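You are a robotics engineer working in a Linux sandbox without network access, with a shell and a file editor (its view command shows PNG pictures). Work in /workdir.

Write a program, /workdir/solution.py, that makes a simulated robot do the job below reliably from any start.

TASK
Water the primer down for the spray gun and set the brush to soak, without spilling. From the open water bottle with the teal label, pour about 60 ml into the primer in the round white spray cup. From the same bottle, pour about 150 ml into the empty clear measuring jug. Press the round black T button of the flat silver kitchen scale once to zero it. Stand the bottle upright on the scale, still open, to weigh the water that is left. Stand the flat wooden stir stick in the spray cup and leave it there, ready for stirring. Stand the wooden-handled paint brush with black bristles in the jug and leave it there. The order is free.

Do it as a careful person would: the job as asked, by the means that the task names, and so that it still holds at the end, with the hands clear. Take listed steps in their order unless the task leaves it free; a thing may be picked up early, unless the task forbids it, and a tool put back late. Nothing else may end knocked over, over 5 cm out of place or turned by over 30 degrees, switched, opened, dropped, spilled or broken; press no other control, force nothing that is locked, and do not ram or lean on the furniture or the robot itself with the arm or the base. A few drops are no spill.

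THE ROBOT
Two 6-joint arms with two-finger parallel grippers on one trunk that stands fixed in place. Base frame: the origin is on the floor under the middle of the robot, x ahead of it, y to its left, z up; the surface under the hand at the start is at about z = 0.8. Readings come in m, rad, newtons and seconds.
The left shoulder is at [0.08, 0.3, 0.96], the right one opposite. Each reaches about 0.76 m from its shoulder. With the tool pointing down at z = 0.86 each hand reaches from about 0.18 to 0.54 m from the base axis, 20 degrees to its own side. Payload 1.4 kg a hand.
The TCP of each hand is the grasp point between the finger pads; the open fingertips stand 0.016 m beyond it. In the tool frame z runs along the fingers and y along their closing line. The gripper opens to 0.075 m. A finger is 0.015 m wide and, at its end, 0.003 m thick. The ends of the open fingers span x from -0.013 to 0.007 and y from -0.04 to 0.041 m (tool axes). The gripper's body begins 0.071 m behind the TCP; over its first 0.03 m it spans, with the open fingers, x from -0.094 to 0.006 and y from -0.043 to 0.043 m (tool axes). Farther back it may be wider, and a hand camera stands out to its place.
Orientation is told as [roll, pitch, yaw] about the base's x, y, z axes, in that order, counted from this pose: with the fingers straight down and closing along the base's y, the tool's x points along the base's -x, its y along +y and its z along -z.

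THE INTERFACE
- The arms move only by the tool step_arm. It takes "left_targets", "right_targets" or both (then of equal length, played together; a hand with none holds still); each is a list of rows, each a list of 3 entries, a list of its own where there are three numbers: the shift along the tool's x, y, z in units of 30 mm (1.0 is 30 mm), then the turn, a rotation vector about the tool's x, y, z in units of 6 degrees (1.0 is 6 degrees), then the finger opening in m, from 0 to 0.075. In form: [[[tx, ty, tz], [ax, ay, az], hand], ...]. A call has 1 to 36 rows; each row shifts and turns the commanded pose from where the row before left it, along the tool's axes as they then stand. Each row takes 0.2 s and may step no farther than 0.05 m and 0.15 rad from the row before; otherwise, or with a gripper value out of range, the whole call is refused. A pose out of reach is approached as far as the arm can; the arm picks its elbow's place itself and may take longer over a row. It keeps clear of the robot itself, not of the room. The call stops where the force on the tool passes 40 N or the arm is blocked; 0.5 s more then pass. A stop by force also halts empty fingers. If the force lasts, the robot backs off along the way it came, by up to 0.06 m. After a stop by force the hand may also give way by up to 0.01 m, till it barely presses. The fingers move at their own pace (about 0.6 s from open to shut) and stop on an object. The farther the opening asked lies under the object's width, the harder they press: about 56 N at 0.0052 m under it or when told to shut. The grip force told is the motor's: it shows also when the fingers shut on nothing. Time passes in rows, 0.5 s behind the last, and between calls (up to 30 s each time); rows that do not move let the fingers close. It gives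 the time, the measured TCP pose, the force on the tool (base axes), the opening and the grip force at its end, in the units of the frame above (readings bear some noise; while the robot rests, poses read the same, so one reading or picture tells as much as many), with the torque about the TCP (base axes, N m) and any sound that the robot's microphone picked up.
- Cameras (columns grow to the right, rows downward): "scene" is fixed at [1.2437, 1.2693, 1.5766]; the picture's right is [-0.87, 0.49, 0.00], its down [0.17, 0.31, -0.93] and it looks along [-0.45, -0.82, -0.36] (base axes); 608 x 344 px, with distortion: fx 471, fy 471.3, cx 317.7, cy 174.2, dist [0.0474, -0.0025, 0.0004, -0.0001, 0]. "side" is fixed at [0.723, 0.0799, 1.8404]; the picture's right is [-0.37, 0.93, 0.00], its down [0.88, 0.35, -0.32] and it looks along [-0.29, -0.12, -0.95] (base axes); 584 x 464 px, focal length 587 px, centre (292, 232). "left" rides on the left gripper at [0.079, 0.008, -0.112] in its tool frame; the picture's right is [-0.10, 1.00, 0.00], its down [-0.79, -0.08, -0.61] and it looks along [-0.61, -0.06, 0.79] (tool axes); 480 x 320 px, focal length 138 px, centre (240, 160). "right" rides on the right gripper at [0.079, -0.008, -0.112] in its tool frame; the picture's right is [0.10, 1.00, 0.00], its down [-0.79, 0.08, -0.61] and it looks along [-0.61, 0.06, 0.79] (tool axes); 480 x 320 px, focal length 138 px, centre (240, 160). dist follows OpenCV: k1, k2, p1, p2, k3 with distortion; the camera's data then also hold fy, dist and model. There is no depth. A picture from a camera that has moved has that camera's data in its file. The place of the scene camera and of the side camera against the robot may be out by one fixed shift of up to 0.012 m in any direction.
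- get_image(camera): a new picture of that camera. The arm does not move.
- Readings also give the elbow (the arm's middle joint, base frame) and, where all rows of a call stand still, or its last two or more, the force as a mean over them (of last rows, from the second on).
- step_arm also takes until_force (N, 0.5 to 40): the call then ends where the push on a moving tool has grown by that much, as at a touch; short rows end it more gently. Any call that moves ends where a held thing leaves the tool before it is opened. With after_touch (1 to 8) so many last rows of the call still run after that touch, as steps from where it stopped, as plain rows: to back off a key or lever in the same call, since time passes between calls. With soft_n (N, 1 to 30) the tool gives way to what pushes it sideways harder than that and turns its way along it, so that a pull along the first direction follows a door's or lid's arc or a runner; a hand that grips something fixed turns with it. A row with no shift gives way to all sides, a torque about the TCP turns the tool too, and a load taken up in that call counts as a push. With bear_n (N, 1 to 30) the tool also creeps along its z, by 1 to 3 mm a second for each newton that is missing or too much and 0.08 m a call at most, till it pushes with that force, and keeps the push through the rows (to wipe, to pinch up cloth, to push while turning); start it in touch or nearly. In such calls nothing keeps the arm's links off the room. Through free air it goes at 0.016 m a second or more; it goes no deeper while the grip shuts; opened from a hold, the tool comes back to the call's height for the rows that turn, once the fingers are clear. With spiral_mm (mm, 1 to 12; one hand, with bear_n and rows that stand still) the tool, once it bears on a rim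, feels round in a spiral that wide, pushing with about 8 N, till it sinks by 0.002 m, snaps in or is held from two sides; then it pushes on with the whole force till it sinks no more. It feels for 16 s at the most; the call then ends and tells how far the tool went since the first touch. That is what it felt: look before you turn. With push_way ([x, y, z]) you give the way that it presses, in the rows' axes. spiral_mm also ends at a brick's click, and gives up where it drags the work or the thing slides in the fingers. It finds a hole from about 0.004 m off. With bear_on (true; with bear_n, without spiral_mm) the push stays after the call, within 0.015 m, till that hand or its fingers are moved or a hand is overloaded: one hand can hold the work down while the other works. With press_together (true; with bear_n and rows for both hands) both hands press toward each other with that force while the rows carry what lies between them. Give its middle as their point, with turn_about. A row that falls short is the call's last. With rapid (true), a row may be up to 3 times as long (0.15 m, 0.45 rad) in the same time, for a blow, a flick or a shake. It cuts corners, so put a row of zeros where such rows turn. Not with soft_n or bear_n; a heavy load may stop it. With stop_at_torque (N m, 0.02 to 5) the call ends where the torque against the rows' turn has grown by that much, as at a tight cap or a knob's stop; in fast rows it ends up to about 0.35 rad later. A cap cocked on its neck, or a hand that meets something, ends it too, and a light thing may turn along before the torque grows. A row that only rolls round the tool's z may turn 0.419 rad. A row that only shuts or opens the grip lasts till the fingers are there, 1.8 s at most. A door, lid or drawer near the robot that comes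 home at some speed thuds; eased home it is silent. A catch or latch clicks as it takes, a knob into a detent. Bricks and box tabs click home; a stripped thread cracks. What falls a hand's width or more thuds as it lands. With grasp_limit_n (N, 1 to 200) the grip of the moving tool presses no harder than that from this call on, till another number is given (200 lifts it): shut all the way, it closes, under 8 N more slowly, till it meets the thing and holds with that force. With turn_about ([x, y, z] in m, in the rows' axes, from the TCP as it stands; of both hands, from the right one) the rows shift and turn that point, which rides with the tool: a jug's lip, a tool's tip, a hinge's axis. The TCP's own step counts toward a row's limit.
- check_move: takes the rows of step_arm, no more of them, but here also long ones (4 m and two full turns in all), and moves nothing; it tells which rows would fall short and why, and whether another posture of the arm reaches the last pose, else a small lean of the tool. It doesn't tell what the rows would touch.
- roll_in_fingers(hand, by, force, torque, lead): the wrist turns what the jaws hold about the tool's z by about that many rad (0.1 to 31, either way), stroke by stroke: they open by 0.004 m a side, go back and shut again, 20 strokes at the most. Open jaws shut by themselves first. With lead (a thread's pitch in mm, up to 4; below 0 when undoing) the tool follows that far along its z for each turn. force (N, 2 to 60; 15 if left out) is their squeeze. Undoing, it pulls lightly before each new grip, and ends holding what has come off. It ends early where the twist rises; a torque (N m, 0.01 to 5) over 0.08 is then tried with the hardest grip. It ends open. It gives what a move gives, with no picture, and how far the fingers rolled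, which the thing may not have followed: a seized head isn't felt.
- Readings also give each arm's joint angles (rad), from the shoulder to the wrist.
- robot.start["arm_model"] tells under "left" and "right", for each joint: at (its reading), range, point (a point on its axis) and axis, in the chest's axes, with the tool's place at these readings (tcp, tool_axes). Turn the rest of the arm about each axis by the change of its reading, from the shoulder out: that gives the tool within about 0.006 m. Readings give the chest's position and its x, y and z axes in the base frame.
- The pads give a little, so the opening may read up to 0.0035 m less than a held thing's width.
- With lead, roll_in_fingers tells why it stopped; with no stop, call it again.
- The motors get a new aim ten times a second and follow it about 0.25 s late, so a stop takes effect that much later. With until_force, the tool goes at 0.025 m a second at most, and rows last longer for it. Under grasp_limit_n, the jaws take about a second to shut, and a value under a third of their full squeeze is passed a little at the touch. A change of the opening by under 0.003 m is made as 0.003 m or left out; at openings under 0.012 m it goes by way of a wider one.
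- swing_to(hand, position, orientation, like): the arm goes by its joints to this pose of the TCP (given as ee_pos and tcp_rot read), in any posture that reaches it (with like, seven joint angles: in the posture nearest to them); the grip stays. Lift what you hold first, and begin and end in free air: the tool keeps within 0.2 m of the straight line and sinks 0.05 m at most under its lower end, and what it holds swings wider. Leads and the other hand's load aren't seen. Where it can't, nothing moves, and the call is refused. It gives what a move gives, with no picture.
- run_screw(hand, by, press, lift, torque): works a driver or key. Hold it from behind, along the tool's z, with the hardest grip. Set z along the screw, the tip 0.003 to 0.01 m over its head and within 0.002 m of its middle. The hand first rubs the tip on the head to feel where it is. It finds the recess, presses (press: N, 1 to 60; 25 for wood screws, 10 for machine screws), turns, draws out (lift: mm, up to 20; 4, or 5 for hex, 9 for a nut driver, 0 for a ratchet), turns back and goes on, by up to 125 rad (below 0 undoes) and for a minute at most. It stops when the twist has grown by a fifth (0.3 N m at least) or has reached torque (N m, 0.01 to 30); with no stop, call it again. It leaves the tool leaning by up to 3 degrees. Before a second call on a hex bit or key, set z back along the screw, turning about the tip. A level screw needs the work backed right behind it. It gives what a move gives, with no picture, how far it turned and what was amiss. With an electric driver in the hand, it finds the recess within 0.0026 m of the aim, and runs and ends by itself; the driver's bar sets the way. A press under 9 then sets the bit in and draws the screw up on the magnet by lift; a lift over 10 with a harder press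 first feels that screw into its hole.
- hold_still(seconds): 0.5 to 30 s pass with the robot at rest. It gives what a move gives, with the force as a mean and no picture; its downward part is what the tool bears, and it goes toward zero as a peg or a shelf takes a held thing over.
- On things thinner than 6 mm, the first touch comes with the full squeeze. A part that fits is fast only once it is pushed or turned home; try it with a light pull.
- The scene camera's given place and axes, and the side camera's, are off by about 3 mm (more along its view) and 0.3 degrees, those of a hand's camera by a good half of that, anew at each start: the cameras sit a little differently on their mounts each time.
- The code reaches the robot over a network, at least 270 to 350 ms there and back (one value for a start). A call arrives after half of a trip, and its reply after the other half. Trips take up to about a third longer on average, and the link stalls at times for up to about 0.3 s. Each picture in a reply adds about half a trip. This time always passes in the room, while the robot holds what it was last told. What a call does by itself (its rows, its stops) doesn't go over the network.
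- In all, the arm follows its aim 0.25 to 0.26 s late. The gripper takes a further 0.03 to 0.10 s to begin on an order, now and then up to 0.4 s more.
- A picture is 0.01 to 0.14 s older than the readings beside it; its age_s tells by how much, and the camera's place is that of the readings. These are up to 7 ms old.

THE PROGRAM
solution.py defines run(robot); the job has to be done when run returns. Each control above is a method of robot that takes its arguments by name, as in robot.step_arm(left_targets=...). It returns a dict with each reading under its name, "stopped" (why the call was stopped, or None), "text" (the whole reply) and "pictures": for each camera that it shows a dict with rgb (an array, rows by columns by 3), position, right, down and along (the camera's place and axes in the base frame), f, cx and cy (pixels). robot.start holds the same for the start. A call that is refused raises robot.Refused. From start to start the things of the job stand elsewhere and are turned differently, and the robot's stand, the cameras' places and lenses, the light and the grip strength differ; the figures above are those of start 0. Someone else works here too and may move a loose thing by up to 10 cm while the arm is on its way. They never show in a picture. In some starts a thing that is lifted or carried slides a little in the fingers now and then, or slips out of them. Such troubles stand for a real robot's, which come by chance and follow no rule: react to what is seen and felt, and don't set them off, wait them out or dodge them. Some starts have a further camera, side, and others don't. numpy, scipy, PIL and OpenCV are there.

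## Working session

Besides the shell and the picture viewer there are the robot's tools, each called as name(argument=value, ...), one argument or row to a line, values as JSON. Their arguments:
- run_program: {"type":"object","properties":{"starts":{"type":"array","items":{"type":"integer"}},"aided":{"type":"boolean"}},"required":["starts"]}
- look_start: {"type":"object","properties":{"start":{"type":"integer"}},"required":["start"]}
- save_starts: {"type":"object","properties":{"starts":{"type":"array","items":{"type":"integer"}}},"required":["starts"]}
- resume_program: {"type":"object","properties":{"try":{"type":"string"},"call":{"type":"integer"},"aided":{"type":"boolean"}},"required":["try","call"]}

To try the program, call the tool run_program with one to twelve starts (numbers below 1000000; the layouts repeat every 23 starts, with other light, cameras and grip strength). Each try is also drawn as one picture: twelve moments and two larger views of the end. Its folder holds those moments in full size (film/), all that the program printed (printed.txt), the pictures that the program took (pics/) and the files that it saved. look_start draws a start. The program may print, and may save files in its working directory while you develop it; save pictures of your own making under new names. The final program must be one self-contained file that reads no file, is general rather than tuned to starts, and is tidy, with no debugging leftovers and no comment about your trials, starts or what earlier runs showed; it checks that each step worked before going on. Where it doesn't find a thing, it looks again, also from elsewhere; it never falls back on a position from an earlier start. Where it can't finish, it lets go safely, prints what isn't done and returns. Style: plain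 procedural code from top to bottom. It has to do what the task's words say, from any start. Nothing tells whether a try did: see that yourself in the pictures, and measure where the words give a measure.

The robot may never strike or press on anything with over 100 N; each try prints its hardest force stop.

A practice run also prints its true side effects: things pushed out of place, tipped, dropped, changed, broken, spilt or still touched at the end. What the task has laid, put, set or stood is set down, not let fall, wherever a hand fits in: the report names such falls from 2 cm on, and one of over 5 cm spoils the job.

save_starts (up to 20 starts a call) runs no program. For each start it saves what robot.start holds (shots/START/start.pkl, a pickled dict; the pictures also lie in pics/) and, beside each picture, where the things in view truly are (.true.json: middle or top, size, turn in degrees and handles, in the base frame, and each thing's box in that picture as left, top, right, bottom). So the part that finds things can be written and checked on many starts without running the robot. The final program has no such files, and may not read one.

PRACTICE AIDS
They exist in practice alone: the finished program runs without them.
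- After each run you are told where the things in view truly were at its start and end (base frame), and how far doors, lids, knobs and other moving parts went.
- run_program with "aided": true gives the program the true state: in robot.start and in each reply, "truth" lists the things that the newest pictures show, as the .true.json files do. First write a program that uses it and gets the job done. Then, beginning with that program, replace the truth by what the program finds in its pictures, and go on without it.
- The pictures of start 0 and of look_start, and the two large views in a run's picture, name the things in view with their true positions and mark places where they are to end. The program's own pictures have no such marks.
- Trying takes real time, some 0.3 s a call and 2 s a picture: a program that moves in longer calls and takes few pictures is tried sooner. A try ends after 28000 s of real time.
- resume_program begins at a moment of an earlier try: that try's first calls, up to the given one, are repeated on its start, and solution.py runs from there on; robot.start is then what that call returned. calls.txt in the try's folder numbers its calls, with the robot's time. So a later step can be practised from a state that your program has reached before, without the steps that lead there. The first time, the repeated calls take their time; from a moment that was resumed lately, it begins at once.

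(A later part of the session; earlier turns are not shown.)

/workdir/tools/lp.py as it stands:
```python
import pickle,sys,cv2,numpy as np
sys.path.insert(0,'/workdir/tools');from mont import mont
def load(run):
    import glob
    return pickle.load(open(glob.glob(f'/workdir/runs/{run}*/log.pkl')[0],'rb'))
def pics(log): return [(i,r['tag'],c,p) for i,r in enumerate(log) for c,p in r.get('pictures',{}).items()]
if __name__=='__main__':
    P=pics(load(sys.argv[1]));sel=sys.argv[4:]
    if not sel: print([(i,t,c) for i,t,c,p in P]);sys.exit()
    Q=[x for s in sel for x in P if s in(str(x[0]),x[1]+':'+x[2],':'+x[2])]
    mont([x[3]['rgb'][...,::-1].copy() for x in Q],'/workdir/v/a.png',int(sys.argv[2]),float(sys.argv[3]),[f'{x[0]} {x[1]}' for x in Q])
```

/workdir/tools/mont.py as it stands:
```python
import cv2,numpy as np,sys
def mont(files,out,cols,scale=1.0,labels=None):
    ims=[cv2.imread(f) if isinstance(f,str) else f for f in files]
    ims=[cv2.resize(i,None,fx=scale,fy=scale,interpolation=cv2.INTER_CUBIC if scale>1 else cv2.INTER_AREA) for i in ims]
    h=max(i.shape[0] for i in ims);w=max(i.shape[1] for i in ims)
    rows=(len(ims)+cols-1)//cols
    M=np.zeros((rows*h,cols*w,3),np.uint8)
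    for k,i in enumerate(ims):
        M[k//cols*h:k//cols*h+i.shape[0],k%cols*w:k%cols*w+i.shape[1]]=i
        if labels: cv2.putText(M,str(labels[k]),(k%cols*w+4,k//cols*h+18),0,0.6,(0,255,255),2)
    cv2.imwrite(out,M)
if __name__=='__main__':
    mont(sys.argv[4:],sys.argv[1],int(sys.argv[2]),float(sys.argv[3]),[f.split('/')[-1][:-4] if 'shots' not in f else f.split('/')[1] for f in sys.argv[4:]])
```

```bash
cd /workdir && sed -n 1,340p src/g_task.py
```

```text
# ---------------------------------------------------------------- looking before acting

CLOSE = {"bottle": .25, "scale": .4, "stick": .4, "brush": .35}  # least match in a hand's picture
HELD = {"bottle": .3, "stick": .5, "brush": .4}  # and of a held thing in the fixed cameras' pictures
# The left arm's joint angles when its camera looks down on the bench from its own side, and from the middle.
LOOKOUTS = np.array([[.36, .2, 1.24, 1.14, -.84, -1.81], [-1.25, .22, 1.22, 1.18, .84, 1.85]])


def lookout(hand, posture):
    """A hand's picture of the bench, from above all that stands on it."""
    travel(hand, tool(hand, posture * (1 if hand == "left" else (-1, 1, 1, 1, -1, -1))), WIDE)
    view = look(hand)
    park(hand)
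    return view


def look_around(posture):
    views = [lookout(hand, posture) for hand in HANDS if not S[hand]["holds"]]
    return [view for view in views if set_right(view, view["T"][:3, 3], .008, .035, .3) is not None] + fixed_views()


def overview():
    """Pictures of the whole bench; the hands' cameras stand in for a missing side camera."""
    return fixed_views() if "side" in S["fixed"] else look_around(LOOKOUTS[0])


def need(*names):
    """Make sure of these things, and of all that might be knocked over; what is unknown is looked for from above."""
    for posture in LOOKOUTS:
        if len(S["things"]) + len(S["filled"]) < len(SURE):
            survey(look_around(posture))
    for name in ROUND + names:
        if name not in S["things"]:
            raise Trouble(f"the {name} is nowhere to be seen")


def doubt(name):
    """Stop because a thing is not seen at its place, unless it was still there after the last such stop."""
    place, before = S["things"][name][:3, 3], S["doubted"].get(name)
    if before is None or norm(place - before) > .01:
        S["doubted"][name] = place
        raise Trouble(f"the {name} is not seen where it was")


def arrive(hand, pose, gap=None, at=None):
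    """Go to a pose in free air, and make sure that nothing was moved meanwhile, least of all the thing at."""
    travel(hand, pose, gap)
    views = fixed_views()
    moved = survey(views)
    if moved:
        raise Trouble(f"the {moved[0]} has been moved")
    if at and S["match"][at] < .7 * SURE[at]:
        doubt(at)
    return views


def sight(hand, name):
    """See how a thing stands to the hand that is about to touch it, with that hand's camera."""
    view, known = look(hand), S["things"][name]
    if name == "bottle":  # glare changes its seeming width, so its distance is hardly left free
        middle = shift(*known[:3, 3] + .1 * UP) @ turn(z=heading(tool(hand) @ turn(y=-np.pi / 2)))
        pose, match, _ = fit([view], name, known, (.0015, .004, .004, .008, .008, 0), middle)
    else:
        calibrate(hand, view, reading(hand))
        pose, match, _ = fit([view], name, known, on_bench(name, .004))
    if match < CLOSE[name]:
        doubt(name)
    elif name == "bottle":
        S[hand]["offset"] -= ((pose - known) @ (0, 0, .1, 1))[:3]
    else:
        S["things"][name] = pose


def check_hold(hand, views=None):
    """Make sure that the hand still has its thing, and see how it may have slid or swung in the fingers.

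    The fixed cameras' views show where the thing is in the room; without them the hand's camera is used.
    """
    arm = S[hand]
    name, T = arm["holds"], tool(hand)
    if opening(hand) < .012:
        raise Trouble(f"the {name} has slipped out")
    spread, least = np.array([.007, .004, .005, .02, .04, .02]), HELD[name]
    if views is None:
        views, spread, least = [look(hand)], np.array([.006, .001, .002, .04, .04, .03]), 1.4 * least
    if name == "bottle":
        spread[[3, 5]] = 0
    views, known = [{**view, "loads": []} for view in views], T @ arm["grip"]
    x, _, z = arm["grip"][:3, 2 if name == "bottle" else 0]
    pivot = T @ shift(z=TIP / 2) @ turn(y=-np.arctan(z / x))  # its x runs along the thing
    pose, match, _ = fit(views, name, known, spread, pivot)
    if name == "bottle" and norm(untwist(inv(known) @ pose)[3:]) < .045:
        pose, match, _ = fit(views, name, known, spread * (1, 1, 1, 0, 0, 0), pivot)
    for slide in (-.012, .012, -.036, .036):
        slid = pivot @ shift(x=slide) @ inv(pivot) @ known
        rough = fit(views, name, slid, (.012, *spread[1:3], 0, .12, 0), pivot)[0]
        other, better, _ = fit(views, name, rough, spread, pivot)
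        if better > match + .06:
            pose, match = other, better
    if match > least:
        arm["grip"] = inv(T) @ pose


def shut(hand, name, force, widths):
    """Close the fingers on a thing and make sure that they have it."""
    gap = S[hand]["gap"]
    stay(hand, 1, gap=0, grasp_limit_n=force)
    stay(hand, 3)
    if not widths[0] < opening(hand) < widths[1]:
        stay(hand, 1, gap=gap)
        raise Trouble(f"the fingers missed the {name}")
    meant = inv(target(hand)) @ S["things"][name]
    miss = untwist(inv(tool(hand)) @ target(hand)) * (1, 0, 1, 0, 1, 0)  # the pads set the rest right
    S[hand].update(holds=name, grip=twist(miss) @ meant)


def let_go(hand, gap):
    stay(hand, 5, load=0.0)
    stay(hand, 1, gap=gap)
    S[hand]["holds"] = None


# ---------------------------------------------------------------- the scale

def zero_scale():
    """Press the T button till it clicks."""
    hand = "left"

    def touch(yaw, pitch):
        button = carry(S["things"]["scale"], [BUTTON])[0]
        return shift(*button) @ aim(yaw, pitch) @ shift(x=-.004, z=-TIP)

    def cost(yaw, pitch):
        T = touch(yaw, pitch)
        return risk(hand, T, 0, ("scale", "bench")) + risk(hand, shift(z=.07) @ T, 0) + .1 * yaw ** 2

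    if S["clicked"]:
        return
    need("scale")
    way = plan("press the button", cost, (-1.5, 1.5), (1.3, 1.42))
    arrive(hand, shift(z=.07) @ touch(*way), 0)
    for height in (.025, .008):
        sight(hand, "scale")
        glide(hand, shift(z=height) @ touch(*way))
    for depth in (.007, .012, .018):
        glide(hand, shift(z=-depth) @ touch(*way), .004)
        S["clicked"] = "click" in S["last"]["text"]
        if S["clicked"]:
            break
    glide(hand, shift(z=.06) @ touch(*way))
    if not S["clicked"]:
        raise Trouble("the button did not click")


def read_scale():
    """The grams that the scale shows, read from close above, if need be from either side."""
    hand = "left"

    def pose(yaw, pitch, distance):  # the camera sees the display from that distance, just clear of the fingers
        display = shift(*carry(S["things"]["scale"], [DISPLAY])[0])
        return display @ aim(yaw, pitch + .1) @ turn(y=-.1) @ shift(z=-distance) @ turn(y=.1) @ shift(-.079, 0, .112)

    def cost(yaw, pitch, distance):
        return risk(hand, pose(yaw, pitch, distance), WIDE) + 40 * distance - pitch + .1 * yaw ** 2

    for yaws in ((-1.7, 0), (0, 1.7)):
        way, least = cheapest(cost, yaws, (.8, 1.47), (.14, .25))
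        if least < FORBIDDEN:
            travel(hand, pose(*way), WIDE)
            for slack in (1, 2):
                view, spread = look(hand), slack * np.array([.006, .006, .004, .025, .025, .04])
                grams = read_display(view, fit([view], "scale", S["things"]["scale"], spread, tool(hand))[0])
                if grams is not None and EMPTY < grams < S.get("grams", 600) + 4:
                    return grams
    raise Trouble("the scale cannot be read")


# ---------------------------------------------------------------- the bottle

WANTED = {"jug": 150, "cup": 60}  # ml
NEAR_ENOUGH = {"jug": 8, "cup": 5}
LEEWAY = {"jug": .028, "cup": 0}  # how far short of a distant vessel's middle the water may fall
LIP, MOUTH = .011, .199  # the radius and height of the bottle's opening
EMPTY = 20  # the bare bottle's grams
LINGER = 18  # the ml that stand above the lip without running over it
DRAIN = 3.5  # the seconds in which the rest of what stands above the lip falls to 1 / e


def on_scale():
    bottle = S["things"]["bottle"]
    return not holder("bottle") and over_scale(bottle, PAN[:2], .04) and bottle[2, 3] > TABLE + PAN[2] / 2


def drawn(T, up, back):
    return shift(z=up) @ T @ shift(z=-back)


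def bottle_weight():
    return .0098 * S.get("grams", 360)


def held_at():
    """How far above its foot the bottle is held."""
    return inv(S["left"]["grip"])[2, 3]


def set_down(level):
    """Stand the held bottle straight below, on what is at that level, and let go."""
    hand, arm = "left", S["left"]
    x, y, z = (target(hand) @ arm["grip"])[:3, 3]
    glide(hand, shift(z=level - z - .004) @ target(hand), .005)
    let_go(hand, WIDE)
    S["things"]["bottle"] = shift(x, y, level)


def fetch_bottle():
    """Pinch a bottle that is all but out of reach with the fingertips, and stand it a little nearer."""
    hand, arm = "left", S["left"]

    def farthest():
        x, y, z = S["things"]["bottle"][:3, 3]
        yaw = np.arctan2(y - SHOULDER[hand][1], x - SHOULDER[hand][0])
        poses = shift(x, y, z + .14) @ turn(z=yaw) @ shift(x=-np.arange(0, .1, .001)) @ aim(0, -.12)
        return poses[np.argmax(angles(hand, poses)[:, 2] > .7)]

    if risk(hand, drawn(farthest(), .01, .04), WIDE, ("bottle",)) >= FORBIDDEN:
        raise Trouble("no room to fetch the bottle")
    arrive(hand, drawn(farthest(), .03, .09), WIDE)
    sight(hand, "bottle")
    grasp = farthest()
    glide(hand, drawn(grasp, .005, .03))
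    glide(hand, grasp, .006)
    if norm((grasp - S["things"]["bottle"])[:2, 3]) > .005:
        # A nearly straight elbow is unsteady, so the arm goes to its very limit and back in single steps.
        straight = arm["q"] + (arm["q"][2] - LOW[2]) * np.array([0, .5, -1, .5, 0, 0])
        arm["command"] = arm["command"] @ shift(z=-.008)
        follow(hand, straight[None], 0, grasp_limit_n=2)  # gentle fingers are slow, and arrive after the arm
        time.sleep(1.2)
        follow(hand, np.tile(angles(hand, drawn(grasp, .008, .004)), (4, 1)), grasp_limit_n=12)
        S["things"]["bottle"] = shift(*target(hand)[:2, 3], TABLE)
    shut(hand, "bottle", 12, (.04, .066))
    glide(hand, drawn(grasp, .015, .04), .004, load=bottle_weight())
    set_down(TABLE)
    glide(hand, drawn(grasp, .03, .12))
    park(hand)
    survey(overview())


def take_bottle():
    """Take the bottle by its middle."""
    hand = "left"

    def grasp(yaw, pitch, height):
        return shift(*S["things"]["bottle"][:3, 3]) @ shift(z=height) @ aim(yaw, pitch) @ shift(z=.004)

    def cost(yaw, pitch, height):
        T = grasp(yaw, pitch, height)
        near = sum(risk(hand, pose, WIDE, ("bottle",)) for pose in (T, drawn(T, .06, .015), drawn(T, 0, .06)))
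        return near + risk(hand, drawn(T, .03, .11), WIDE) + ((height - .085) / .03) ** 2

    ranges = (-1.4, 1.2), *(((.22, .22), (.09, .09)) if on_scale() else ((-.05, .35), (.085, .125)))
    for _ in range(2):
        if on_scale() or cheapest(cost, *ranges)[1] < FORBIDDEN:
            break
        fetch_bottle()
    way = plan("take the bottle", cost, *ranges)
    arrive(hand, drawn(grasp(*way), .03, .11), WIDE)
    sight(hand, "bottle")
    glide(hand, drawn(grasp(*way), 0, .06))
    sight(hand, "bottle")
    glide(hand, grasp(*way))
    S["things"]["bottle"] = shift(*S["things"]["bottle"][:3, 3]) @ turn(z=way[0])
    shut(hand, "bottle", 12, (.048, .066))
    stay(hand, 5, load=bottle_weight())
    glide(hand, drawn(target(hand), .06, .015))
    check_hold(hand, fixed_views())
    if held_at() > .142:
        set_down(S["things"]["bottle"][2, 3])
        raise Trouble("the fingers have slid up to the bottle's shoulder")


def stand_bottle(foot, at=None):
    """Stand the held bottle at the place that foot() gives, and draw the hand back."""
    hand, arm = "left", S["left"]

    def stand(yaw):
        return shift(*foot()) @ turn(z=yaw) @ inv(arm["grip"])

    def cost(yaw):
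        T, skip = stand(yaw), ("bottle",)
        return (risk(hand, T, WIDE, skip) + risk(hand, T @ shift(z=-.08), WIDE, skip)
                + risk(hand, shift(z=.045) @ T, WIDE, skip, load_of(hand)))

    yaw, = plan("stand the bottle", cost, (-1.4, 1.2))
    check_hold(hand, arrive(hand, shift(z=.045) @ stand(yaw), at=at))
    glide(hand, shift(z=-.004) @ stand(yaw), .008)
    let_go(hand, WIDE)
    S["things"]["bottle"] = shift(*foot())
    glide(hand, target(hand) @ shift(z=-.08))


def capacity(tilt):
    """The millilitres that stay in the bottle at a tilt."""
    z = np.arange(.0015, MOUTH, .001)
    radius = np.interp(z, *PROFILE["bottle"].T) - .0008
    level = np.clip((LIP - (MOUTH - z) / np.tan(tilt)) / radius, -1, 1)
    return (radius ** 2 * (np.arccos(level) - level * np.sqrt(1 - level ** 2))).sum() * 1000


def tilt_for(grams):
    """The tilt at which the bottle begins to run when it has this weight."""
    tilts = np.arange(100, 20, -.5) * DEG
    return np.interp(grams - EMPTY - LINGER, [capacity(tilt) for tilt in tilts], tilts) + S["bias"]


def pour(vessel):
    """Tip the held bottle over a vessel for as long as a dose takes that falls safely short of too much.

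    Nothing is poured from a bottle that has slid far in the fingers.
    """
    hand, arm = "left", S["left"]
    if held_at() > .11:
        return
    missing = WANTED[vessel] - S["poured"][vessel]
    dose = min(missing, .62 * missing + 4)
    head = max(70, dose + 20)  # the ml that are brought above the lip
    rows = max(round((-DRAIN * np.log(1 - dose / head) - .5) / .2), 0)
    brink, peak = tilt_for(S["grams"]) - 3 * DEG, tilt_for(S["grams"] - head)
    first = brink - 12 * DEG

    def tipped(tilt, toward, spin, height, rise, short):
        middle = S["things"][vessel][:3, 3]
        x, y, _ = (SHOULDER[hand] - middle) / norm(SHOULDER[hand] - middle)
        lip = shift(short * x, short * y, PROFILE[vessel][-1, 0] + height + rise * (peak - tilt)) @ turn(z=toward)
        bottle = lip @ shift(x=-.01) @ turn(y=tilt) @ shift(x=-LIP, z=-MOUTH) @ turn(z=np.pi / 2 + spin)
        return shift(*middle) @ bottle @ inv(arm["grip"])

    def cost(toward, spin, height, rise, short):
```

```bash
cd /workdir && sed -n 341,660p src/g_task.py; cat dev/tail.py
```

```text
        T = tipped(np.linspace(first, peak, 4)[:, None], toward, spin, height, rise, short)
        return (risk(hand, T, .056, ("bottle",), load_of(hand)).mean(0)
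                + 60 * height + 10 * rise + 8 * spin ** 2 + 6000 * short ** 2)

    way = plan("pour", cost, (-2.9, -.8), (-.7, .1), (.03, .1), (0, .15), (0, LEEWAY[vessel]))
    check_hold(hand, arrive(hand, tipped(first, *way), at=vessel))
    if held_at() > .11:
        return
    S["pouring"] = (vessel, None)
    try:
        glide(hand, tipped(brink, *way), .008)
        top = peak + np.clip(brink - tilt_of(tool(hand) @ arm["grip"]), -2 * DEG, 2 * DEG)
        tilts = np.r_[np.linspace(brink, top, 4)[1:], rows * [top], np.linspace(top, first, 8)[1:]]
        follow(hand, angles(hand, tipped(tilts, *way)), load=.0098 * (S["grams"] - dose))
    except Trouble:
        glide(hand, tipped(first, *way))
        raise
    S["pouring"] = (vessel, dose)


def weigh():
    """Stand the bottle on the scale, and book what it has lost since it last stood there."""
    if not on_scale():
        if not holder("bottle"):
            take_bottle()
        stand_bottle(lambda: carry(S["things"]["scale"], [PAN])[0], "scale")
    grams = read_scale()
    if S["pouring"]:
        vessel, dose = S["pouring"]
        S["poured"][vessel] += S["grams"] - grams
        if dose:
            S["bias"] += tilt_for(S["grams"] - dose) - tilt_for(grams)
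    S["grams"], S["pouring"] = grams, None


def share_water():
    """Pour and weigh by turns till both vessels have their share; the bottle stays on the scale."""
    need("scale")
    if "grams" not in S or S["pouring"]:
        weigh()
    for vessel in WANTED:
        for _ in range(8):
            if S["poured"][vessel] >= WANTED[vessel] - NEAR_ENOUGH[vessel]:
                break
            if not holder("bottle"):
                take_bottle()
            pour(vessel)
            weigh()
        else:
            raise Trouble(f"the {vessel} does not fill")
    if not on_scale():
        weigh()
    park("left")


# ---------------------------------------------------------------- the stick and the brush

PLACES = {"stick": (-.12, 0), "brush": (-.085, -.065)}  # where along its length each may be held to stand it
ANYWHERE = {"stick": (-.12, .12), "brush": (.033, .033)}  # and to lay it elsewhere
SLANT = {"stick": .08, "brush": .35}  # how far the fingers may lean along it
LEANS = {"stick": (.07, .14), "brush": (.1, .28)}
LEDGE = {"stick": .023, "brush": .025}  # how far from its vessel's axis each passes the rim when it is let go


def pinch(place, slant, about=0):
    """The tool in the frame of a flat thing, with its camera towards the working end unless turned about."""
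    return shift(x=place) @ turn(z=about) @ turn(x=np.pi) @ turn(y=slant) @ shift(z=-TIP)


def gap_for(name, hold):
    near = np.mean(hold[..., 0, 3]) + np.array([-.012, 0, .012])
    return 2 * np.interp(near, *PROFILE[name].T).max() + .016


def standing(name, vessel, yaw, lean, height=0.0):
    """A flat thing that leans towards yaw in a vessel, or is that height above it on its way in.

    Its working end goes through the middle of the mouth, and then it is brought towards the rim.
    """
    depth = PROFILE[vessel][-1, 0]
    forward = np.clip(1 - height / (depth - .025), 0, 1) * (LEDGE[name] - depth * np.tan(lean))
    floor = shift(*S["things"][vessel][:3, 3] + (height + .004) * UP) @ turn(z=yaw) @ shift(x=forward)
    return floor @ aim(0, lean) @ turn(x=np.pi) @ shift(x=-HALF[name][0], z=-THICK[name] / 2)


def pick_cost(hand, name, lying, hold):
    T, gap = lying @ hold, gap_for(name, hold)
    return risk(hand, T, gap, (name, "bench")) + risk(hand, T @ shift(z=-.06), gap, (name,))


def stand_cost(hand, name, vessel, hold, yaw, lean):
    T, over = (standing(name, vessel, yaw, lean, height) @ hold for height in (0, PROFILE[vessel][-1, 0] + .03))
    return sum(risk(hand, pose, WIDE, (name,)) for pose in (T, over, shift(z=.03) @ T @ shift(z=-.06)))


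def pick(hand, name, hold):
    """Take a flat thing off the bench by its edges."""
    def above(height):
        return S["things"][name] @ hold @ shift(z=-height)

    def cost(x, y):
        T = shift(x, y, np.linspace(0, .05, 3)[:, None]) @ above(0)
        return risk(hand, T, gap, (name, "bench"), load_of(hand)).mean(0) + 2000 * (x ** 2 + y ** 2)

    gap = gap_for(name, hold)
    arrive(hand, above(.06), gap)
    sight(hand, name)
    glide(hand, above(.025))
    sight(hand, name)
    for depth in (.007, .012, .017):  # till the bench bears the fingertips
        glide(hand, above(-depth), .01)
        if (tool(hand) - target(hand))[2, 3] > .004:
            S[hand]["offset"][2] -= (tool(hand) - above(.001))[2, 3]
            break
    shut(hand, name, 40, (gap - .028, gap - .008))
    # It is first drawn out from under whatever may overhang it.
    S["things"][name] = shift(*cheapest(cost, (-.04, .04), (-.04, .04))[0]) @ S["things"][name]
    glide(hand, above(-.002), .008)
    glide(hand, shift(z=.05) @ above(0), .01)
    check_hold(hand)


def lay(hand, lying):
    """Lay the held flat thing on the bench at this pose."""
    name, gap = S[hand]["holds"], min(opening(hand) + .018, WIDE)
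    down = lying @ inv(S[hand]["grip"])
    travel(hand, down @ shift(z=-.045))
    glide(hand, shift(z=-.003) @ down, .01)
    let_go(hand, gap)
    S["things"][name] = lying
    glide(hand, target(hand) @ shift(z=-.06))


def best_hold(name, vessel):
    """The cost, hand and hold of the best way to take a flat thing and stand it in the vessel."""
    options = []
    for hand in HANDS:
        def cost(place, slant, yaw, lean):
            hold = pinch(place, slant)
            return (pick_cost(hand, name, S["things"][name], hold) + stand_cost(hand, name, vessel, hold, yaw, lean)
                    + slant ** 2 + 30 * place ** 2)
        way, least = cheapest(cost, PLACES[name], (-.08, SLANT[name]), (-1.5, 1.5), LEANS[name])
        options.append((least, hand, pinch(*way[:2])))
    return min(options)


def best_move(name):
    """The cost, hand, hold and new pose of the best way to lay a flat thing where it is easier to take."""
    lying, middle, options = S["things"][name], np.mean(ANYWHERE[name]), []

    def laid(yaw, forward, aside):  # never nearer to the bench's front edge
        return shift(forward, aside) @ lying @ shift(x=middle) @ turn(z=yaw) @ shift(x=-middle)

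    for hand in HANDS:
        for about in (0, np.pi):
            def cost(place, slant, next_slant, *move):
                hold, new, later = pinch(place, slant, about), laid(*move), pinch(np.mean(PLACES[name]), next_slant)
                return (pick_cost(hand, name, lying, hold) + pick_cost(hand, name, new, hold)
                        + np.min([pick_cost(taker, name, new, later) for taker in HANDS], 0)
                        + nearness(placed(new, filling(name)), (name, "bench")) + slant ** 2 + next_slant ** 2
                        + 50 * (place - middle) ** 2 + move[0] ** 2 + 50 * (move[1] ** 2 + move[2] ** 2))
            slants = SLANT[name] * np.array([(-1, 1), (.6, 1)])
            way, least = cheapest(cost, ANYWHERE[name], *slants, (-1.5, 1.5), (0, .06), (-.2, .2))
            options.append((least, hand, about, pinch(*way[:2], about), laid(*way[3:])))
    return min(options)


def take_flat(name, vessel):
    """Pick a flat thing up so that it can be stood in the vessel; if need be it is laid better first."""
    least, hand, hold = best_hold(name, vessel)
    if least > 4:
        cost, mover, _, first_hold, lying = best_move(name)
        if cost + 2 < min(least, FORBIDDEN):
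            pick(mover, name, first_hold)
            lay(mover, lying)
            least, hand, hold = best_hold(name, vessel)
            if hand != mover:
                park(mover)
    if least >= FORBIDDEN:
        raise Trouble(f"no room to take the {name}")
    pick(hand, name, hold)


def stand_in(name, vessel):
    """Stand a flat thing in a vessel, working end down."""
    if name in S["filled"]:
        return
    need(name)
    if not holder(name):
        take_flat(name, vessel)
    hand = holder(name)
    arm, depth = S[hand], PROFILE[vessel][-1, 0]
    way = plan(f"stand the {name}", lambda yaw, lean: stand_cost(hand, name, vessel, inv(arm["grip"]), yaw, lean),
               (-1.5, 1.5), LEANS[name])

    def inside(height):
        return standing(name, vessel, *way, height) @ inv(arm["grip"])

    views = arrive(hand, inside(depth + .035), at=vessel)
    check_hold(hand)
    check_hold(hand, views)
    glide(hand, inside(depth + .012))
    check_hold(hand, fixed_views())
    glide(hand, inside(depth + .012))
    glide(hand, inside(depth - .025), .006)
    if tool(hand)[2, 3] > target(hand)[2, 3] + .012:
        raise Trouble(f"the {name} has caught on the rim")
    glide(hand, inside(-.006), .01)
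    let_go(hand, WIDE)
    del S["things"][name]
    S["filled"][name] = vessel
    glide(hand, shift(z=.03) @ target(hand) @ shift(z=-.06))
    park(hand)
    lying, match = seek(overview(), name, S["things"][vessel], .22)
    if match > SURE[name]:
        S["things"][name] = lying
        del S["filled"][name]
        raise Trouble(f"the {name} lies on the bench")


# ---------------------------------------------------------------- the job

def begin(robot):
    """Take the hands out of the way, set the cameras right and find the things."""
    cameras = [camera for camera in ("side", "scene") if camera in robot.start["pictures"]]
    S.clear()
    S.update(robot=robot, last=robot.start, fixed=dict.fromkeys(cameras, np.eye(4)), things={}, match={}, filled={},
             doubted={}, origin=np.zeros(3), clicked=False, poured=dict.fromkeys(WANTED, 0), pouring=None, bias=0.0)
    for hand in HANDS:
        S[hand] = dict(offset=np.zeros(3), skew=np.zeros(6), sure=False, way=np.zeros(6), gap=WIDE,
                       holds=None, grip=np.eye(4), load=0.0)
        adopt(hand)
    first = {hand: (view_of(hand, robot.start["pictures"][hand]), reading(hand)) for hand in HANDS}
    for hand in HANDS:
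        glide(hand, shift(z=.1) @ target(hand), .03)
        park(hand)
    if "side" in cameras:
        S["reference"] = look("side")
    else:
        S["reference"], view = lookout("left", LOOKOUTS[1]), lookout("right", LOOKOUTS[0])
        S["reference"]["T"] = register(view, view["T"][:3, 3], .005, .06, mutual=True)[1]
    view = look("scene")
    correction = set_right(view, view["T"][:3, 3], .008, .006, .17)
    if correction is not None:
        S["fixed"]["scene"] = correction
    for hand, (view, read) in first.items():
        calibrate(hand, view, read)
        S["origin"] += (tool(hand, solve(hand, read)) - read)[:3, 3] / 2
    survey(overview())


def recover():
    """After a mishap, draw both hands clear and look at everything afresh."""
    for hand in HANDS:
        if S[hand]["holds"] and opening(hand) < .012:
            S[hand].update(holds=None, load=0.0)
        if not S[hand]["holds"] and not S[hand]["gap"]:  # shut fingers might drag something along
            stay(hand, 1, gap=min(opening(hand) + .025, WIDE))
        back_off(hand)
        park(hand)
    S["match"], views = dict.fromkeys(SURE, 1.0), overview()
    survey(views)
    lost = [name for name in S["things"] if not holder(name) and S["match"][name] < .7 * least_match(name, views)]
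    for name in lost:
        del S["things"][name]
    if lost:
        survey(views)


def put_back():
    """Set what the hands still hold down where it was taken from."""
    for hand in HANDS:
        name = S[hand]["holds"]
        if name == "bottle":
            stand_bottle(lambda: S["things"]["bottle"][:3, 3])
        elif name:
            lay(hand, S["things"][name])
        if name:
            park(hand)


def attempt(step, times):
    """Do a step, starting afresh after each mishap; gives whether it was done."""
    for count in range(times):
        try:
            if count:
                recover()
            step()
            return True
        except (Trouble, S["robot"].Refused) as trouble:
            print("Mishap:", trouble)
    return False


def look_over():
    """See that the bottle is still on the scale, and stand it there again if it is not."""
    survey(overview())
    need("scale")
    if not on_scale():
        weigh()
        park("left")


def run(robot):
    begin(robot)
    steps = {"zeroing the scale": zero_scale, "pouring and weighing the water": share_water,
             "standing the stick in the cup": lambda: stand_in("stick", "cup"),
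             "standing the brush in the jug": lambda: stand_in("brush", "jug"),
             "leaving the bottle on the scale": look_over}
    safe = True
    for what, step in steps.items():
        if not (safe and attempt(step, 8)):
            print("Not done:", what)
            attempt(put_back, 3)
            safe = all(name in S["things"] for name in ROUND)
    print(f"By the scale, the jug got {S['poured']['jug']} ml and the cup {S['poured']['cup']} ml.")


# ================= development logging only =================
import pickle as _pk, os as _os, time as _time, traceback as _tb, copy as _copy
_NAME={'bottle':'water bottle','cup':'spray cup','jug':'measuring jug','scale':'kitchen scale','stick':'stir stick','brush':'paint brush'}
_L=[];_TR={};_O=open('out.txt','w');_T0=_time.time();_D=[0]
np.set_printoptions(linewidth=200,suppress=True,precision=3)
def _say(*a): print(' '*_D[0]+' '.join(str(x) for x in a),file=_O,flush=True)
def _snap(): return _copy.deepcopy({k:v for k,v in S.items() if k not in('robot','reference','last')})
class _Robot:
    Refused=Exception
    def __init__(s,r):
        s.r=r;s.Refused=r.Refused;s.start=r.start
        if _os.path.exists('/workdir/dev/noside'): s.start={**r.start,'pictures':{k:v for k,v in r.start['pictures'].items() if k!='side'}}
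        s.note('start',{},r.start)
    def note(s,k,kw,r):
        for t in r.get('truth',[]): _TR[t['name']]=t
        _L.append({**r,'tag':k,'kw':{a:b for a,b in kw.items() if 'targets' not in a},'S':_snap(),'read':{a:b for a,b in S.get('last',r).items() if a not in('pictures','truth')},'tr':dict(_TR)})
        x=[l for l in r['text'].split('\n') if l and not l.startswith(('t:','left_','right_','chest','left joints allow','right joints allow','taken'))]
        if x and k!='start': _say('!',len(_L)-1,x)
        return r
    def __getattr__(s,k): return lambda **kw:s.note(k,kw,getattr(s.r,k)(**kw))
def _mm(v): return (np.asarray(v)*1e3).round().astype(int)
def _wrap(name,after=None,indent=False):
    f=globals()[name]
    def g(*a,**k):
        if indent: _say(f'> {name}',*[x if isinstance(x,str) else round(x,3) for x in a if isinstance(x,(str,float))],f'#{len(_L)} t={S.get("last",{}).get("t")} real={_time.time()-_T0:.0f}');_D[0]+=1
        try: r=f(*a,**k)
        except Trouble as e:
            if indent: _say('TROUBLE',e)
            raise
        finally:
            if indent: _D[0]-=1
        if after: after(r,*a,**k)
        return r
    globals()[name]=g
def _cen(name,P): return carry(P,[(0,0,{'bottle':.1,'cup':.06,'jug':.073}.get(name) or THICK[name]/2)])[0]
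def _fit(r,views,name,guess,spread,frame=None):
    if _Q: _Q[-1].append((name,r));return
    o=f'fit {name} {"+".join(str(v["cam"]) for v in views)} q={r[1]:.2f} w={r[2]:.0f} moved {_mm(_cen(name,r[0])-_cen(name,guess))} {(untwist(inv(guess)@r[0])[3:]/DEG).round(1)}'
    t=_TR.get(_NAME[name])
    if t: o+=f' | vs truth {_mm(_cen(name,r[0])-t["centre"])} tilt {tilt_of(r[0])/DEG:.1f}/{t["tilt"]}'
    _say(o)
_Q=[]
_wrap('fit',_fit)
_survey=survey
def survey(views):
    _Q.append([])
    try: r=_survey(views)
    finally: F=_Q.pop()
    o='survey'
    for n in SURE:
        f=[x[1] for x in F if x[0]==n]
        if f:
            o+=f' {n[:3]} {f[0][1]:.2f}/{f[0][2]:.0f}'+(f'>{max(x[1] for x in f):.2f}' if len(f)>1 else '')
            t=_TR.get(_NAME[n])
            if t and n in S['things'] and n!='jug': o+=str(_mm(_cen(n,S['things'][n])-t['centre'])[:2])
    _say(o,r or '');return r
def _v(r,camera,picture): r['cam']=f'{camera}{len(_L)-1}'
_wrap('view_of',_v)
_wrap('calibrate',lambda r,h,*a:_say('cal',h,r,_mm(S[h]['offset']),(S[h]['skew'][3:]/DEG).round(1),f'q={_R[0]:.2f}'))
_R=[0]
_wrap('register',lambda r,*a,**k:(_R.__setitem__(0,r[2]),_say('reg',a[0].get('cam'),f'q={r[2]:.2f}',_mm((r[0]-a[0]['T'])[:3,3]),(untwist(r[0]@inv(a[0]['T']))[3:]/DEG).round(1))))
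_wrap('cheapest',lambda r,*a,**k:_say('plan',r[0].round(3) if len(r[0])<9 else 'bent',f'cost {r[1]:.2f}'))
def _fol(r,h,path,*a,**k):
    e=tool(h)@inv(target(h))
    _say(f'  {h[0]} #{len(_L)-1} n={len(path)} at',target(h)[:3,3].round(3),'err',_mm(tool(h)[:3,3]-target(h)[:3,3]),(untwist(e)[3:]/DEG).round(1),'op',opening(h),S['last'][h+'_gripper_force'],'F',S['last'][h+'_contact_force'])
_wrap('follow',_fol)
_wrap('read_display',lambda r,*a:_say('display',r))
_wrap('weigh',lambda r,*a:_say('WEIGH',S['grams'],S['poured'],'bias',round(S.get('bias',0)/DEG,2)))
_wrap('pour',lambda r,*a:_say('POURED',S['pouring']))
if _os.path.exists('/workdir/dev/dry'): zero_scale=share_water=lambda:None
if _os.path.exists('/workdir/dev/wet'): stand_in=lambda *a:None
for _n in ('begin','zero_scale','read_scale','take_bottle','fetch_bottle','stand_bottle','pour','pick','take_flat','stand_in','park','recover','seek','lay','put_back','lookout'):
    if _n in globals(): _wrap(_n,indent=_n!='seek')
_run=run
def run(robot):
    try: _run(_Robot(robot));fixed_views()
    except Exception: _say(_tb.format_exc());print(_tb.format_exc()[-300:])
    finally:
        _say('END',S.get('poured'),S.get('grams'),'t',S['last']['t'],'real',round(_time.time()-_T0),'calls',len(_L));pass
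        _pk.dump(_L,open('log.pkl','wb'))
def _restore(robot,name,i):
    import glob
    L=_pk.load(open(glob.glob(f'/workdir/runs/{name}*/log.pkl')[0],'rb'))
    r=next(r for r in L if r['tag']=='get_image');S.clear();S.update(_copy.deepcopy(r['S']));S['last']=r['read']
    c=list(r['pictures'])[0];b=view_of(c,r['pictures'][c])
    S.update(_copy.deepcopy(L[i]['S']));S.update(reference=b,robot=robot,last=robot.start);return L
if _os.path.exists('/workdir/dev/resume.py'): exec(open('/workdir/dev/resume.py').read())
```

```bash
cd /workdir && ls shots | sort -n | tr '\n' ' '; echo; ls runs | tail -20; ls tools; cat tools/env.py
```

```text
0 1 2 3 4 5 6 7 8 9 10 11 12 13 14 15 16 17 18 19 20 21 22 23 24 25 26 27 28 29 30 31 32 33 34 35 36 37 38 39 40 41 42 43 44 45 46 47 48 49 50 51 52 53 54 55 56 57 58 59 61 101 202 303 404 505 606 707 777 808 909 1010 1234 3141 5011 8080 12012 15015 27182 33013 44444 54014 65537 75015 77777 88001 100003 123456 150017 196016 200029 222222 250043 300057 314159 317017 350071 400001 400087 450101 500113 500500 538018 550127 600139 612345 650153 700171 707070 750187 759019 800201 820001 850213 900227 909091 950239 980020 999983 999999 
043_start4645
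043_start4650
045_start4618
045_start4623
045_start4626
045_start4645
046_start4618
046_start4626
046_start4632
046_start4645
047_start4618
047_start4626
047_start4632
047_start4645
048_start4645
048_start4800
048_start4803
048_start4806
048_start4811
048_start4815
a1.py
a2.py
a3.py
a4.py
a5.py
a6.py
a7.py
a8.py
a9.py
b1.py
b2.py
b3.py
b4.py
b5.py
b6.py
b7.py
c1.py
c10.py
c11.py
c12.py
c2.py
c3.py
c4.py
c5.py
c6.py
c7.py
c8.py
c9.py
d1.py
d2.py
dry.py
env.py
j1.py
j2.py
j3.py
j4.py
j5.py
j6.py
k1.py
k2.py
lp.py
mont.py
o1.py
p1.py
p2.py
prep.py
qerr.py
r1.py
r2.py
r3.py
r4.py
r5.py
r6.py
sub.py
summ.py
t1.py
t2.py
t3.py
t4.py
t5.py
t6.py
u1.py
u2.py
u3.py
u4.py
u5.py
u6.py
u7.py
u8.py
u9.py
v1.py
v2.py
v3.py
v4.py
v5.py
v6.py
v7.py
v8.py
w1.py
w2.py
w3.py
w4.py
w5.py
x1.py
x2.py
import sys,os,glob,pickle,json,time
sys.path[:0]=['/workdir/tools']
import numpy as np,cv2
from mont import mont
from summ import truth
from lp import load,pics
np.set_printoptions(linewidth=200,suppress=True,precision=3)
G={}
exec(compile(''.join(open(f).read() for f in sorted(glob.glob(os.environ.get('SRC','/workdir/src')+'/*.py'))),'/workdir/all.py','exec'),G)
open('/workdir/all.py','w').write(''.join(open(f).read() for f in sorted(glob.glob(os.environ.get('SRC','/workdir/src')+'/*.py'))))
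globals().update({k:v for k,v in G.items() if not k.startswith('__') and k not in('load',)})
def start(s): return pickle.load(open(f'/workdir/shots/{s}/start.pkl','rb'))
STARTS=sorted(int(x) for x in os.listdir('/workdir/shots'))
NAME={'bottle':'water bottle','cup':'spray cup','jug':'measuring jug','scale':'kitchen scale','stick':'stir stick','brush':'paint brush'}
def rawview(p):
    v=dict(p);R=np.stack([p['right'],p['down'],p['along']],1);U,_,V=np.linalg.svd(R);T=shift(*p['position']);T[:3,:3]=U@V;v['T']=T;v['robot']=np.zeros((0,4));v['loads']=[];return v
def tpose(t,n):
    T=shift(t['centre'][0],t['centre'][1],t['foot_top_z'][0])@turn(z=t['yaw']*DEG)
    if n=='jug': T=T@shift(x=-.0135)
    return T
def draw(v,items,k=3,size=70,c=None):
    im=cv2.resize(v['rgb'][...,::-1],None,fx=k,fy=k,interpolation=cv2.INTER_CUBIC)
    for n,T in items:
        P=carry(T,outline(n,(inv(T)@v['T'])[:3,3])[:,:3]);uv=pixels(v,P);hid=hidden(v,P)
        for (x,y),h in zip(uv,hid): cv2.circle(im,(int((x+.5)*k),int((y+.5)*k)),1,(255,0,255) if h else (0,0,255),-1)
    if size is None: return im
    c=((uv.min(0)+uv.max(0))/2 if c is None else c)*k
    return cv2.getRectSubPix(im,(2*size*k,2*size*k),(float(c[0]),float(c[1])))
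def setup(d,side=True):
    S.clear();S.update(last=d,fixed={c:np.eye(4) for c in (('side','scene') if side else ('scene',))},things={},match={},filled={},origin=np.zeros(3),poured=dict(jug=0,cup=0))
    for h in HANDS:
        S[h]=dict(offset=np.zeros(3),skew=np.zeros(6),grip=np.eye(4),sure=False,way=np.zeros(6),load=0.,gap=.075,holds=None);adopt(h)
def ready(s):
    d=start(s);setup(d);a,S['fixed'],off,S['origin']=pickle.load(open(f'/workdir/v/cal_{s}.pkl','rb'))
    for h in HANDS: S[h].update(a[h])
    T=truth(s);return {c:view_of(c,p) for c,p in d['pictures'].items()},{n:shift(*off)@tpose(T[NAME[n]],n) for n in NAME if NAME[n] in T}
def at(L,i):
    r=L[i];S.clear();S.update(r['S']);S['last']=r['read'];c=list(r['pictures'])[0];return view_of(c,r['pictures'][c])
def tru(L,i,n):
    r=next(r for r in L if r['S'].get('things') and 'cup' in r['S']['things'] and 'spray cup' in r['tr'])
    W=np.mean([r['S']['things'][k][:3,3]-tpose(r['tr'][NAME[k]],k)[:3,3] for k in('cup','scale','stick')],0)*(1,1,0)
    return shift(*W)@tpose(L[i]['tr'][NAME[n]],n)
```

```bash
cd /workdir && for r in runs/047_* runs/048_*; do echo == $r; grep -E "survey|^ *reg" $r/out.txt | head -9 | cut -c1-190; done
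```

```text
== runs/047_start4618
 reg right14 q=0.64 [ 1 -6  2] [ 2.6  1.4 -1. ]
 reg scene17 q=0.26 [ 8 -2 11] [0.3 0.1 0.2]
 reg left0 q=0.46 [-10   9   5] [-0.8  1.2  4. ]
 reg right0 q=0.53 [ 8 -2 -4] [ 0.7  0.6 -1.6]
 reg left19 q=0.64 [ 1  0 10] [ 1.1 -1.1  0.3]
 reg right23 q=0.63 [-9  1  5] [ 0.9  0.2 -0.4]
 survey sca 0.09/65>0.74[-6 12] bot 0.57/213>0.57[-4 19] cup 0.63/170>0.63[-3  9] jug 0.30/232>0.30 sti 0.12/66>0.72[-6  9] bru 0.47/161>0.47[-5  5] ['scale', 'bottle', 'cup', 'stick', 'brus
 reg left28 q=0.63 [-3  0  5] [ 1.  -1.5  0.4]
 reg right32 q=0.63 [-10   1   4] [ 0.9  0.2 -0.4]
== runs/047_start4626
 reg right14 q=0.63 [ 0  0 -4] [-2.6 -2.9  0. ]
 reg scene17 q=0.31 [-4 -2  3] [-0.  -0.   0.1]
 reg left0 q=0.51 [ 6 -8 -9] [ 1.5 -3.7  0.4]
 reg right0 q=0.36 [ 4  2 -4] [-1.4 -3.   0.8]
 reg left19 q=0.58 [5 3 0] [-0.5  1.2  0.2]
 reg right23 q=0.65 [ 0 -5 -5] [-0.1 -0.1  0.3]
 survey sca 0.59/147>0.59[14 -1] bot 0.59/248>0.59[10 -2] cup 0.49/195>0.49[12 -2] jug 0.32/206>0.32 sti 0.84/207>0.84[14 -3] bru 0.11/25>0.46[12  1] ['scale', 'bottle', 'cup', 'jug', 'stick
 survey sca 0.75/59[14 -1] bot 0.62/123[10 -2] cup 0.63/66[12 -2] jug 0.26/74 sti 0.76/65[14 -3] bru 0.31/44[12  1] 
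 reg left29 q=0.60 [1 1 3] [0.1 0.6 0.3]
== runs/047_start4632
 reg right14 q=0.71 [ 2  3 -3] [-3.2 -0.3 -1. ]
 reg scene17 q=0.26 [ 2  0 -2] [ 0.1 -0.3  0.2]
 reg left0 q=0.49 [13 -4 -2] [ 1.  -0.4 -1.7]
 reg right0 q=0.45 [ 3 -2 -1] [-2.5 -0.   1.2]
 reg left19 q=0.61 [-7  9 -1] [-0.5 -0.3 -0.1]
 reg right23 q=0.70 [-3  2  5] [-0.7 -0.4 -0.5]
 survey sca 0.25/166>0.46[14 -5] bot 0.53/236>0.53[7 1] cup 0.46/196>0.46[ 7 -3] jug 0.31/230>0.31 sti 0.84/203>0.84[ 8 -2] bru 0.39/178>0.45[0 1] ['scale', 'bottle', 'cup', 'jug', 'stick', 
 survey sca 0.82/61[14 -5] bot 0.76/128[7 1] cup 0.56/68[ 7 -3] jug 0.35/72 sti 0.77/66[ 8 -2] bru 0.36/43[0 1] 
 reg left29 q=0.57 [-1  5 -1] [-0.3  0.  -0.1]
== runs/047_start4645
 reg right14 q=0.49 [ 0 -4  3] [ 2.3  2.6 -1.6]
 reg scene17 q=0.17 [4 4 3] [-0.2  0.1  0.2]
 reg left0 q=0.40 [-3  8  4] [-1.5  0.8  3.8]
 reg right0 q=0.33 [8 9 3] [-0.2  2.8 -1.7]
 reg left19 q=0.54 [-5  8 15] [ 0.7 -0.9  0.3]
 reg right23 q=0.48 [ -7 -12   7] [ 0.8 -0.2 -0.4]
 survey sca 0.74/128>0.74[ 4 16] bot 0.34/199>0.34[14 13] cup 0.33/162>0.34 jug 0.19/182>0.19 sti 0.85/140>0.85[ 5 13] bru 0.41/98>0.41 ['scale', 'bottle', 'stick']
 reg left28 q=0.55 [-6  9 13] [ 0.6 -1.2  0.2]
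 reg right32 q=0.51 [ -7 -12   8] [ 0.8 -0.2 -0.4]
== runs/048_start4645
 reg right14 q=0.52 [ 3 -4  3] [ 2.5  3.8 -2. ]
 reg scene17 q=0.36 [ 0 12  8] [-0.2  0.1  0.3]
 reg left0 q=0.36 [ 1 -1  5] [0.  2.4 4. ]
 reg right0 q=0.29 [2 6 3] [ 0.1  3.  -2.1]
 reg left19 q=0.53 [-10  16  16] [-0.1 -2.3 -1.2]
 reg right23 q=0.49 [-2 -9  5] [ 0.6  0.3 -0.7]
 survey sca 0.81/128>0.81[ 0 11] bot 0.57/200>0.57[1 8] cup 0.42/161>0.42[-1  5] jug 0.26/183>0.26 sti 0.86/138>0.86[-2  8] bru 0.51/98>0.51[-5 16] ['scale', 'bottle', 'cup', 'jug', 'stick',
 survey sca 0.97/56[ 0 11] bot 0.74/86[1 8] cup 0.62/51[-1  5] jug 0.26/58 sti 0.87/43[-2  8] bru 0.51/37[-5 16] 
 reg left29 q=0.58 [-1 10  3] [-1.1  0.4 -1.3]
== runs/048_start4800
 reg right14 q=0.69 [-5  5  2] [-1.5 -2.4  2.4]
 reg scene17 q=0.17 [-3  7 -9] [0.  0.2 0. ]
 reg left0 q=0.37 [-5 -4  1] [2.6 4.  3.3]
 reg right0 q=0.57 [ 4  5 -1] [-0.7 -2.4  3.4]
 reg left19 q=0.61 [-19   9  14] [ 1.6 -4.2 -0.8]
 reg right23 q=0.68 [-3 -4  3] [1.4 1.3 0.6]
 survey sca 0.17/157>0.51[-18  13] bot 0.36/203>0.36[-8 29] cup 0.38/187>0.38[-8 16] jug 0.23/187>0.24 sti 0.61/201>0.61[-11   7] bru 0.52/162>0.52[0 7] ['scale', 'bottle', 'cup', 'stick', '
 reg left28 q=0.60 [-19  10  12] [ 1.5 -4.2 -0.8]
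 reg right32 q=0.67 [-4 -6  1] [1.5 1.2 0.6]
== runs/048_start4803
 reg right14 q=0.68 [-6 -2  2] [-1.7 -2.5  1. ]
 reg scene17 q=0.28 [7 4 5] [ 0.1 -0.1  0.2]
 reg left0 q=0.53 [6 0 3] [-0.2  1.1 -0.3]
 reg right0 q=0.57 [ 4  3 -2] [-0.1 -1.2  1.9]
 reg left19 q=0.58 [-6  5  1] [ 0.3 -0.5  0.5]
 reg right23 q=0.66 [-5 -8  3] [-0.3 -0.4 -0.1]
 survey sca 0.59/144>0.59[ 4 10] bot 0.64/224>0.64[4 4] cup 0.47/181>0.47[4 2] jug 0.27/195>0.27 sti 0.89/177>0.89[4 4] bru 0.04/52>0.42 ['scale', 'bottle', 'cup', 'jug', 'stick']
 reg left28 q=0.58 [-7  5  2] [ 0.3 -0.5  0.6]
 reg right32 q=0.67 [-5 -8  3] [-0.2 -0.5 -0.1]
== runs/048_start4806
 reg right14 q=0.53 [ 6 -5  2] [ 2.2  2.5 -2.2]
 reg scene17 q=0.13 [8 3 4] [0.1 0.1 0.2]
 reg left0 q=0.30 [11  0  5] [0.1 1.6 4. ]
 reg right0 q=0.37 [15  9  1] [-0.   3.1 -2.1]
 reg left19 q=0.29 [-12  13   8] [-0.6 -2.4 -1. ]
 reg right23 q=0.51 [-14  -9   8] [ 0.1 -1.1 -0.9]
 survey sca 0.67/106>0.67[1 9] bot 0.21/162>0.37[-4  9] cup 0.33/112>0.34 jug 0.16/117>0.22 sti 0.61/85>0.61[9 7] bru 0.03/34>0.43[-2 14] ['scale', 'bottle', 'stick', 'brush']
 reg left28 q=0.30 [-12  15   8] [-0.7 -2.5 -0.9]
 reg right32 q=0.52 [-13 -11   7] [ 0.2 -1.1 -0.8]
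== runs/048_start4811
 reg right14 q=0.69 [2 1 2] [-0.8 -0.6 -0.4]
 reg scene17 q=0.24 [6 1 6] [ 0.1 -0.2  0.1]
 reg left0 q=0.54 [15  9  5] [ 0.7 -0.6 -2.1]
 reg right0 q=0.51 [ 7 -2  3] [-0.8  1.   0.9]
 reg left19 q=0.58 [ 8  0 -2] [0.2 2.4 1. ]
 reg right23 q=0.68 [-6 -1  5] [-0.1 -1.2 -0.5]
 survey sca 0.65/156>0.65[17  3] bot 0.63/247>0.63[15  2] cup 0.46/193>0.46[14 -1] jug 0.25/196>0.25 sti 0.82/190>0.82[13  3] bru 0.36/146>0.40 ['scale', 'bottle', 'cup', 'jug', 'stick']
 reg left28 q=0.58 [ 9  0 -3] [0.2 2.5 1. ]
 reg right32 q=0.67 [-6 -1  4] [-0.1 -1.3 -0.5]
== runs/048_start4815
 reg right14 q=0.70 [-3  3  5] [-1.1 -1.6  0.9]
 reg scene17 q=0.30 [5 3 4] [-0.2 -0.4  0.2]
 reg left0 q=0.58 [ 0 18  1] [-0.7  0.4  0.5]
 reg right0 q=0.50 [-1  2 -1] [-0.6 -1.2  2. ]
 reg left19 q=0.66 [-4  1  6] [ 0.5 -0.6  0.1]
 reg right23 q=0.70 [ 1 -2  7] [ 0.7  0.3 -0.1]
 survey sca 0.54/171>0.54[-1 14] bot 0.63/244>0.63[ 5 16] cup 0.37/200>0.38[  89 -510] jug 0.24/180>0.24 sti 0.66/211>0.67[ 0 11] bru 0.19/43>0.43[2 5] ['scale', 'bottle', 'cup', 'stick', 'b
 reg left28 q=0.64 [-1  2  8] [ 0.5 -0.3  0. ]
 reg right32 q=0.72 [-1 -1  7] [ 0.6  0.1 -0.1]
```

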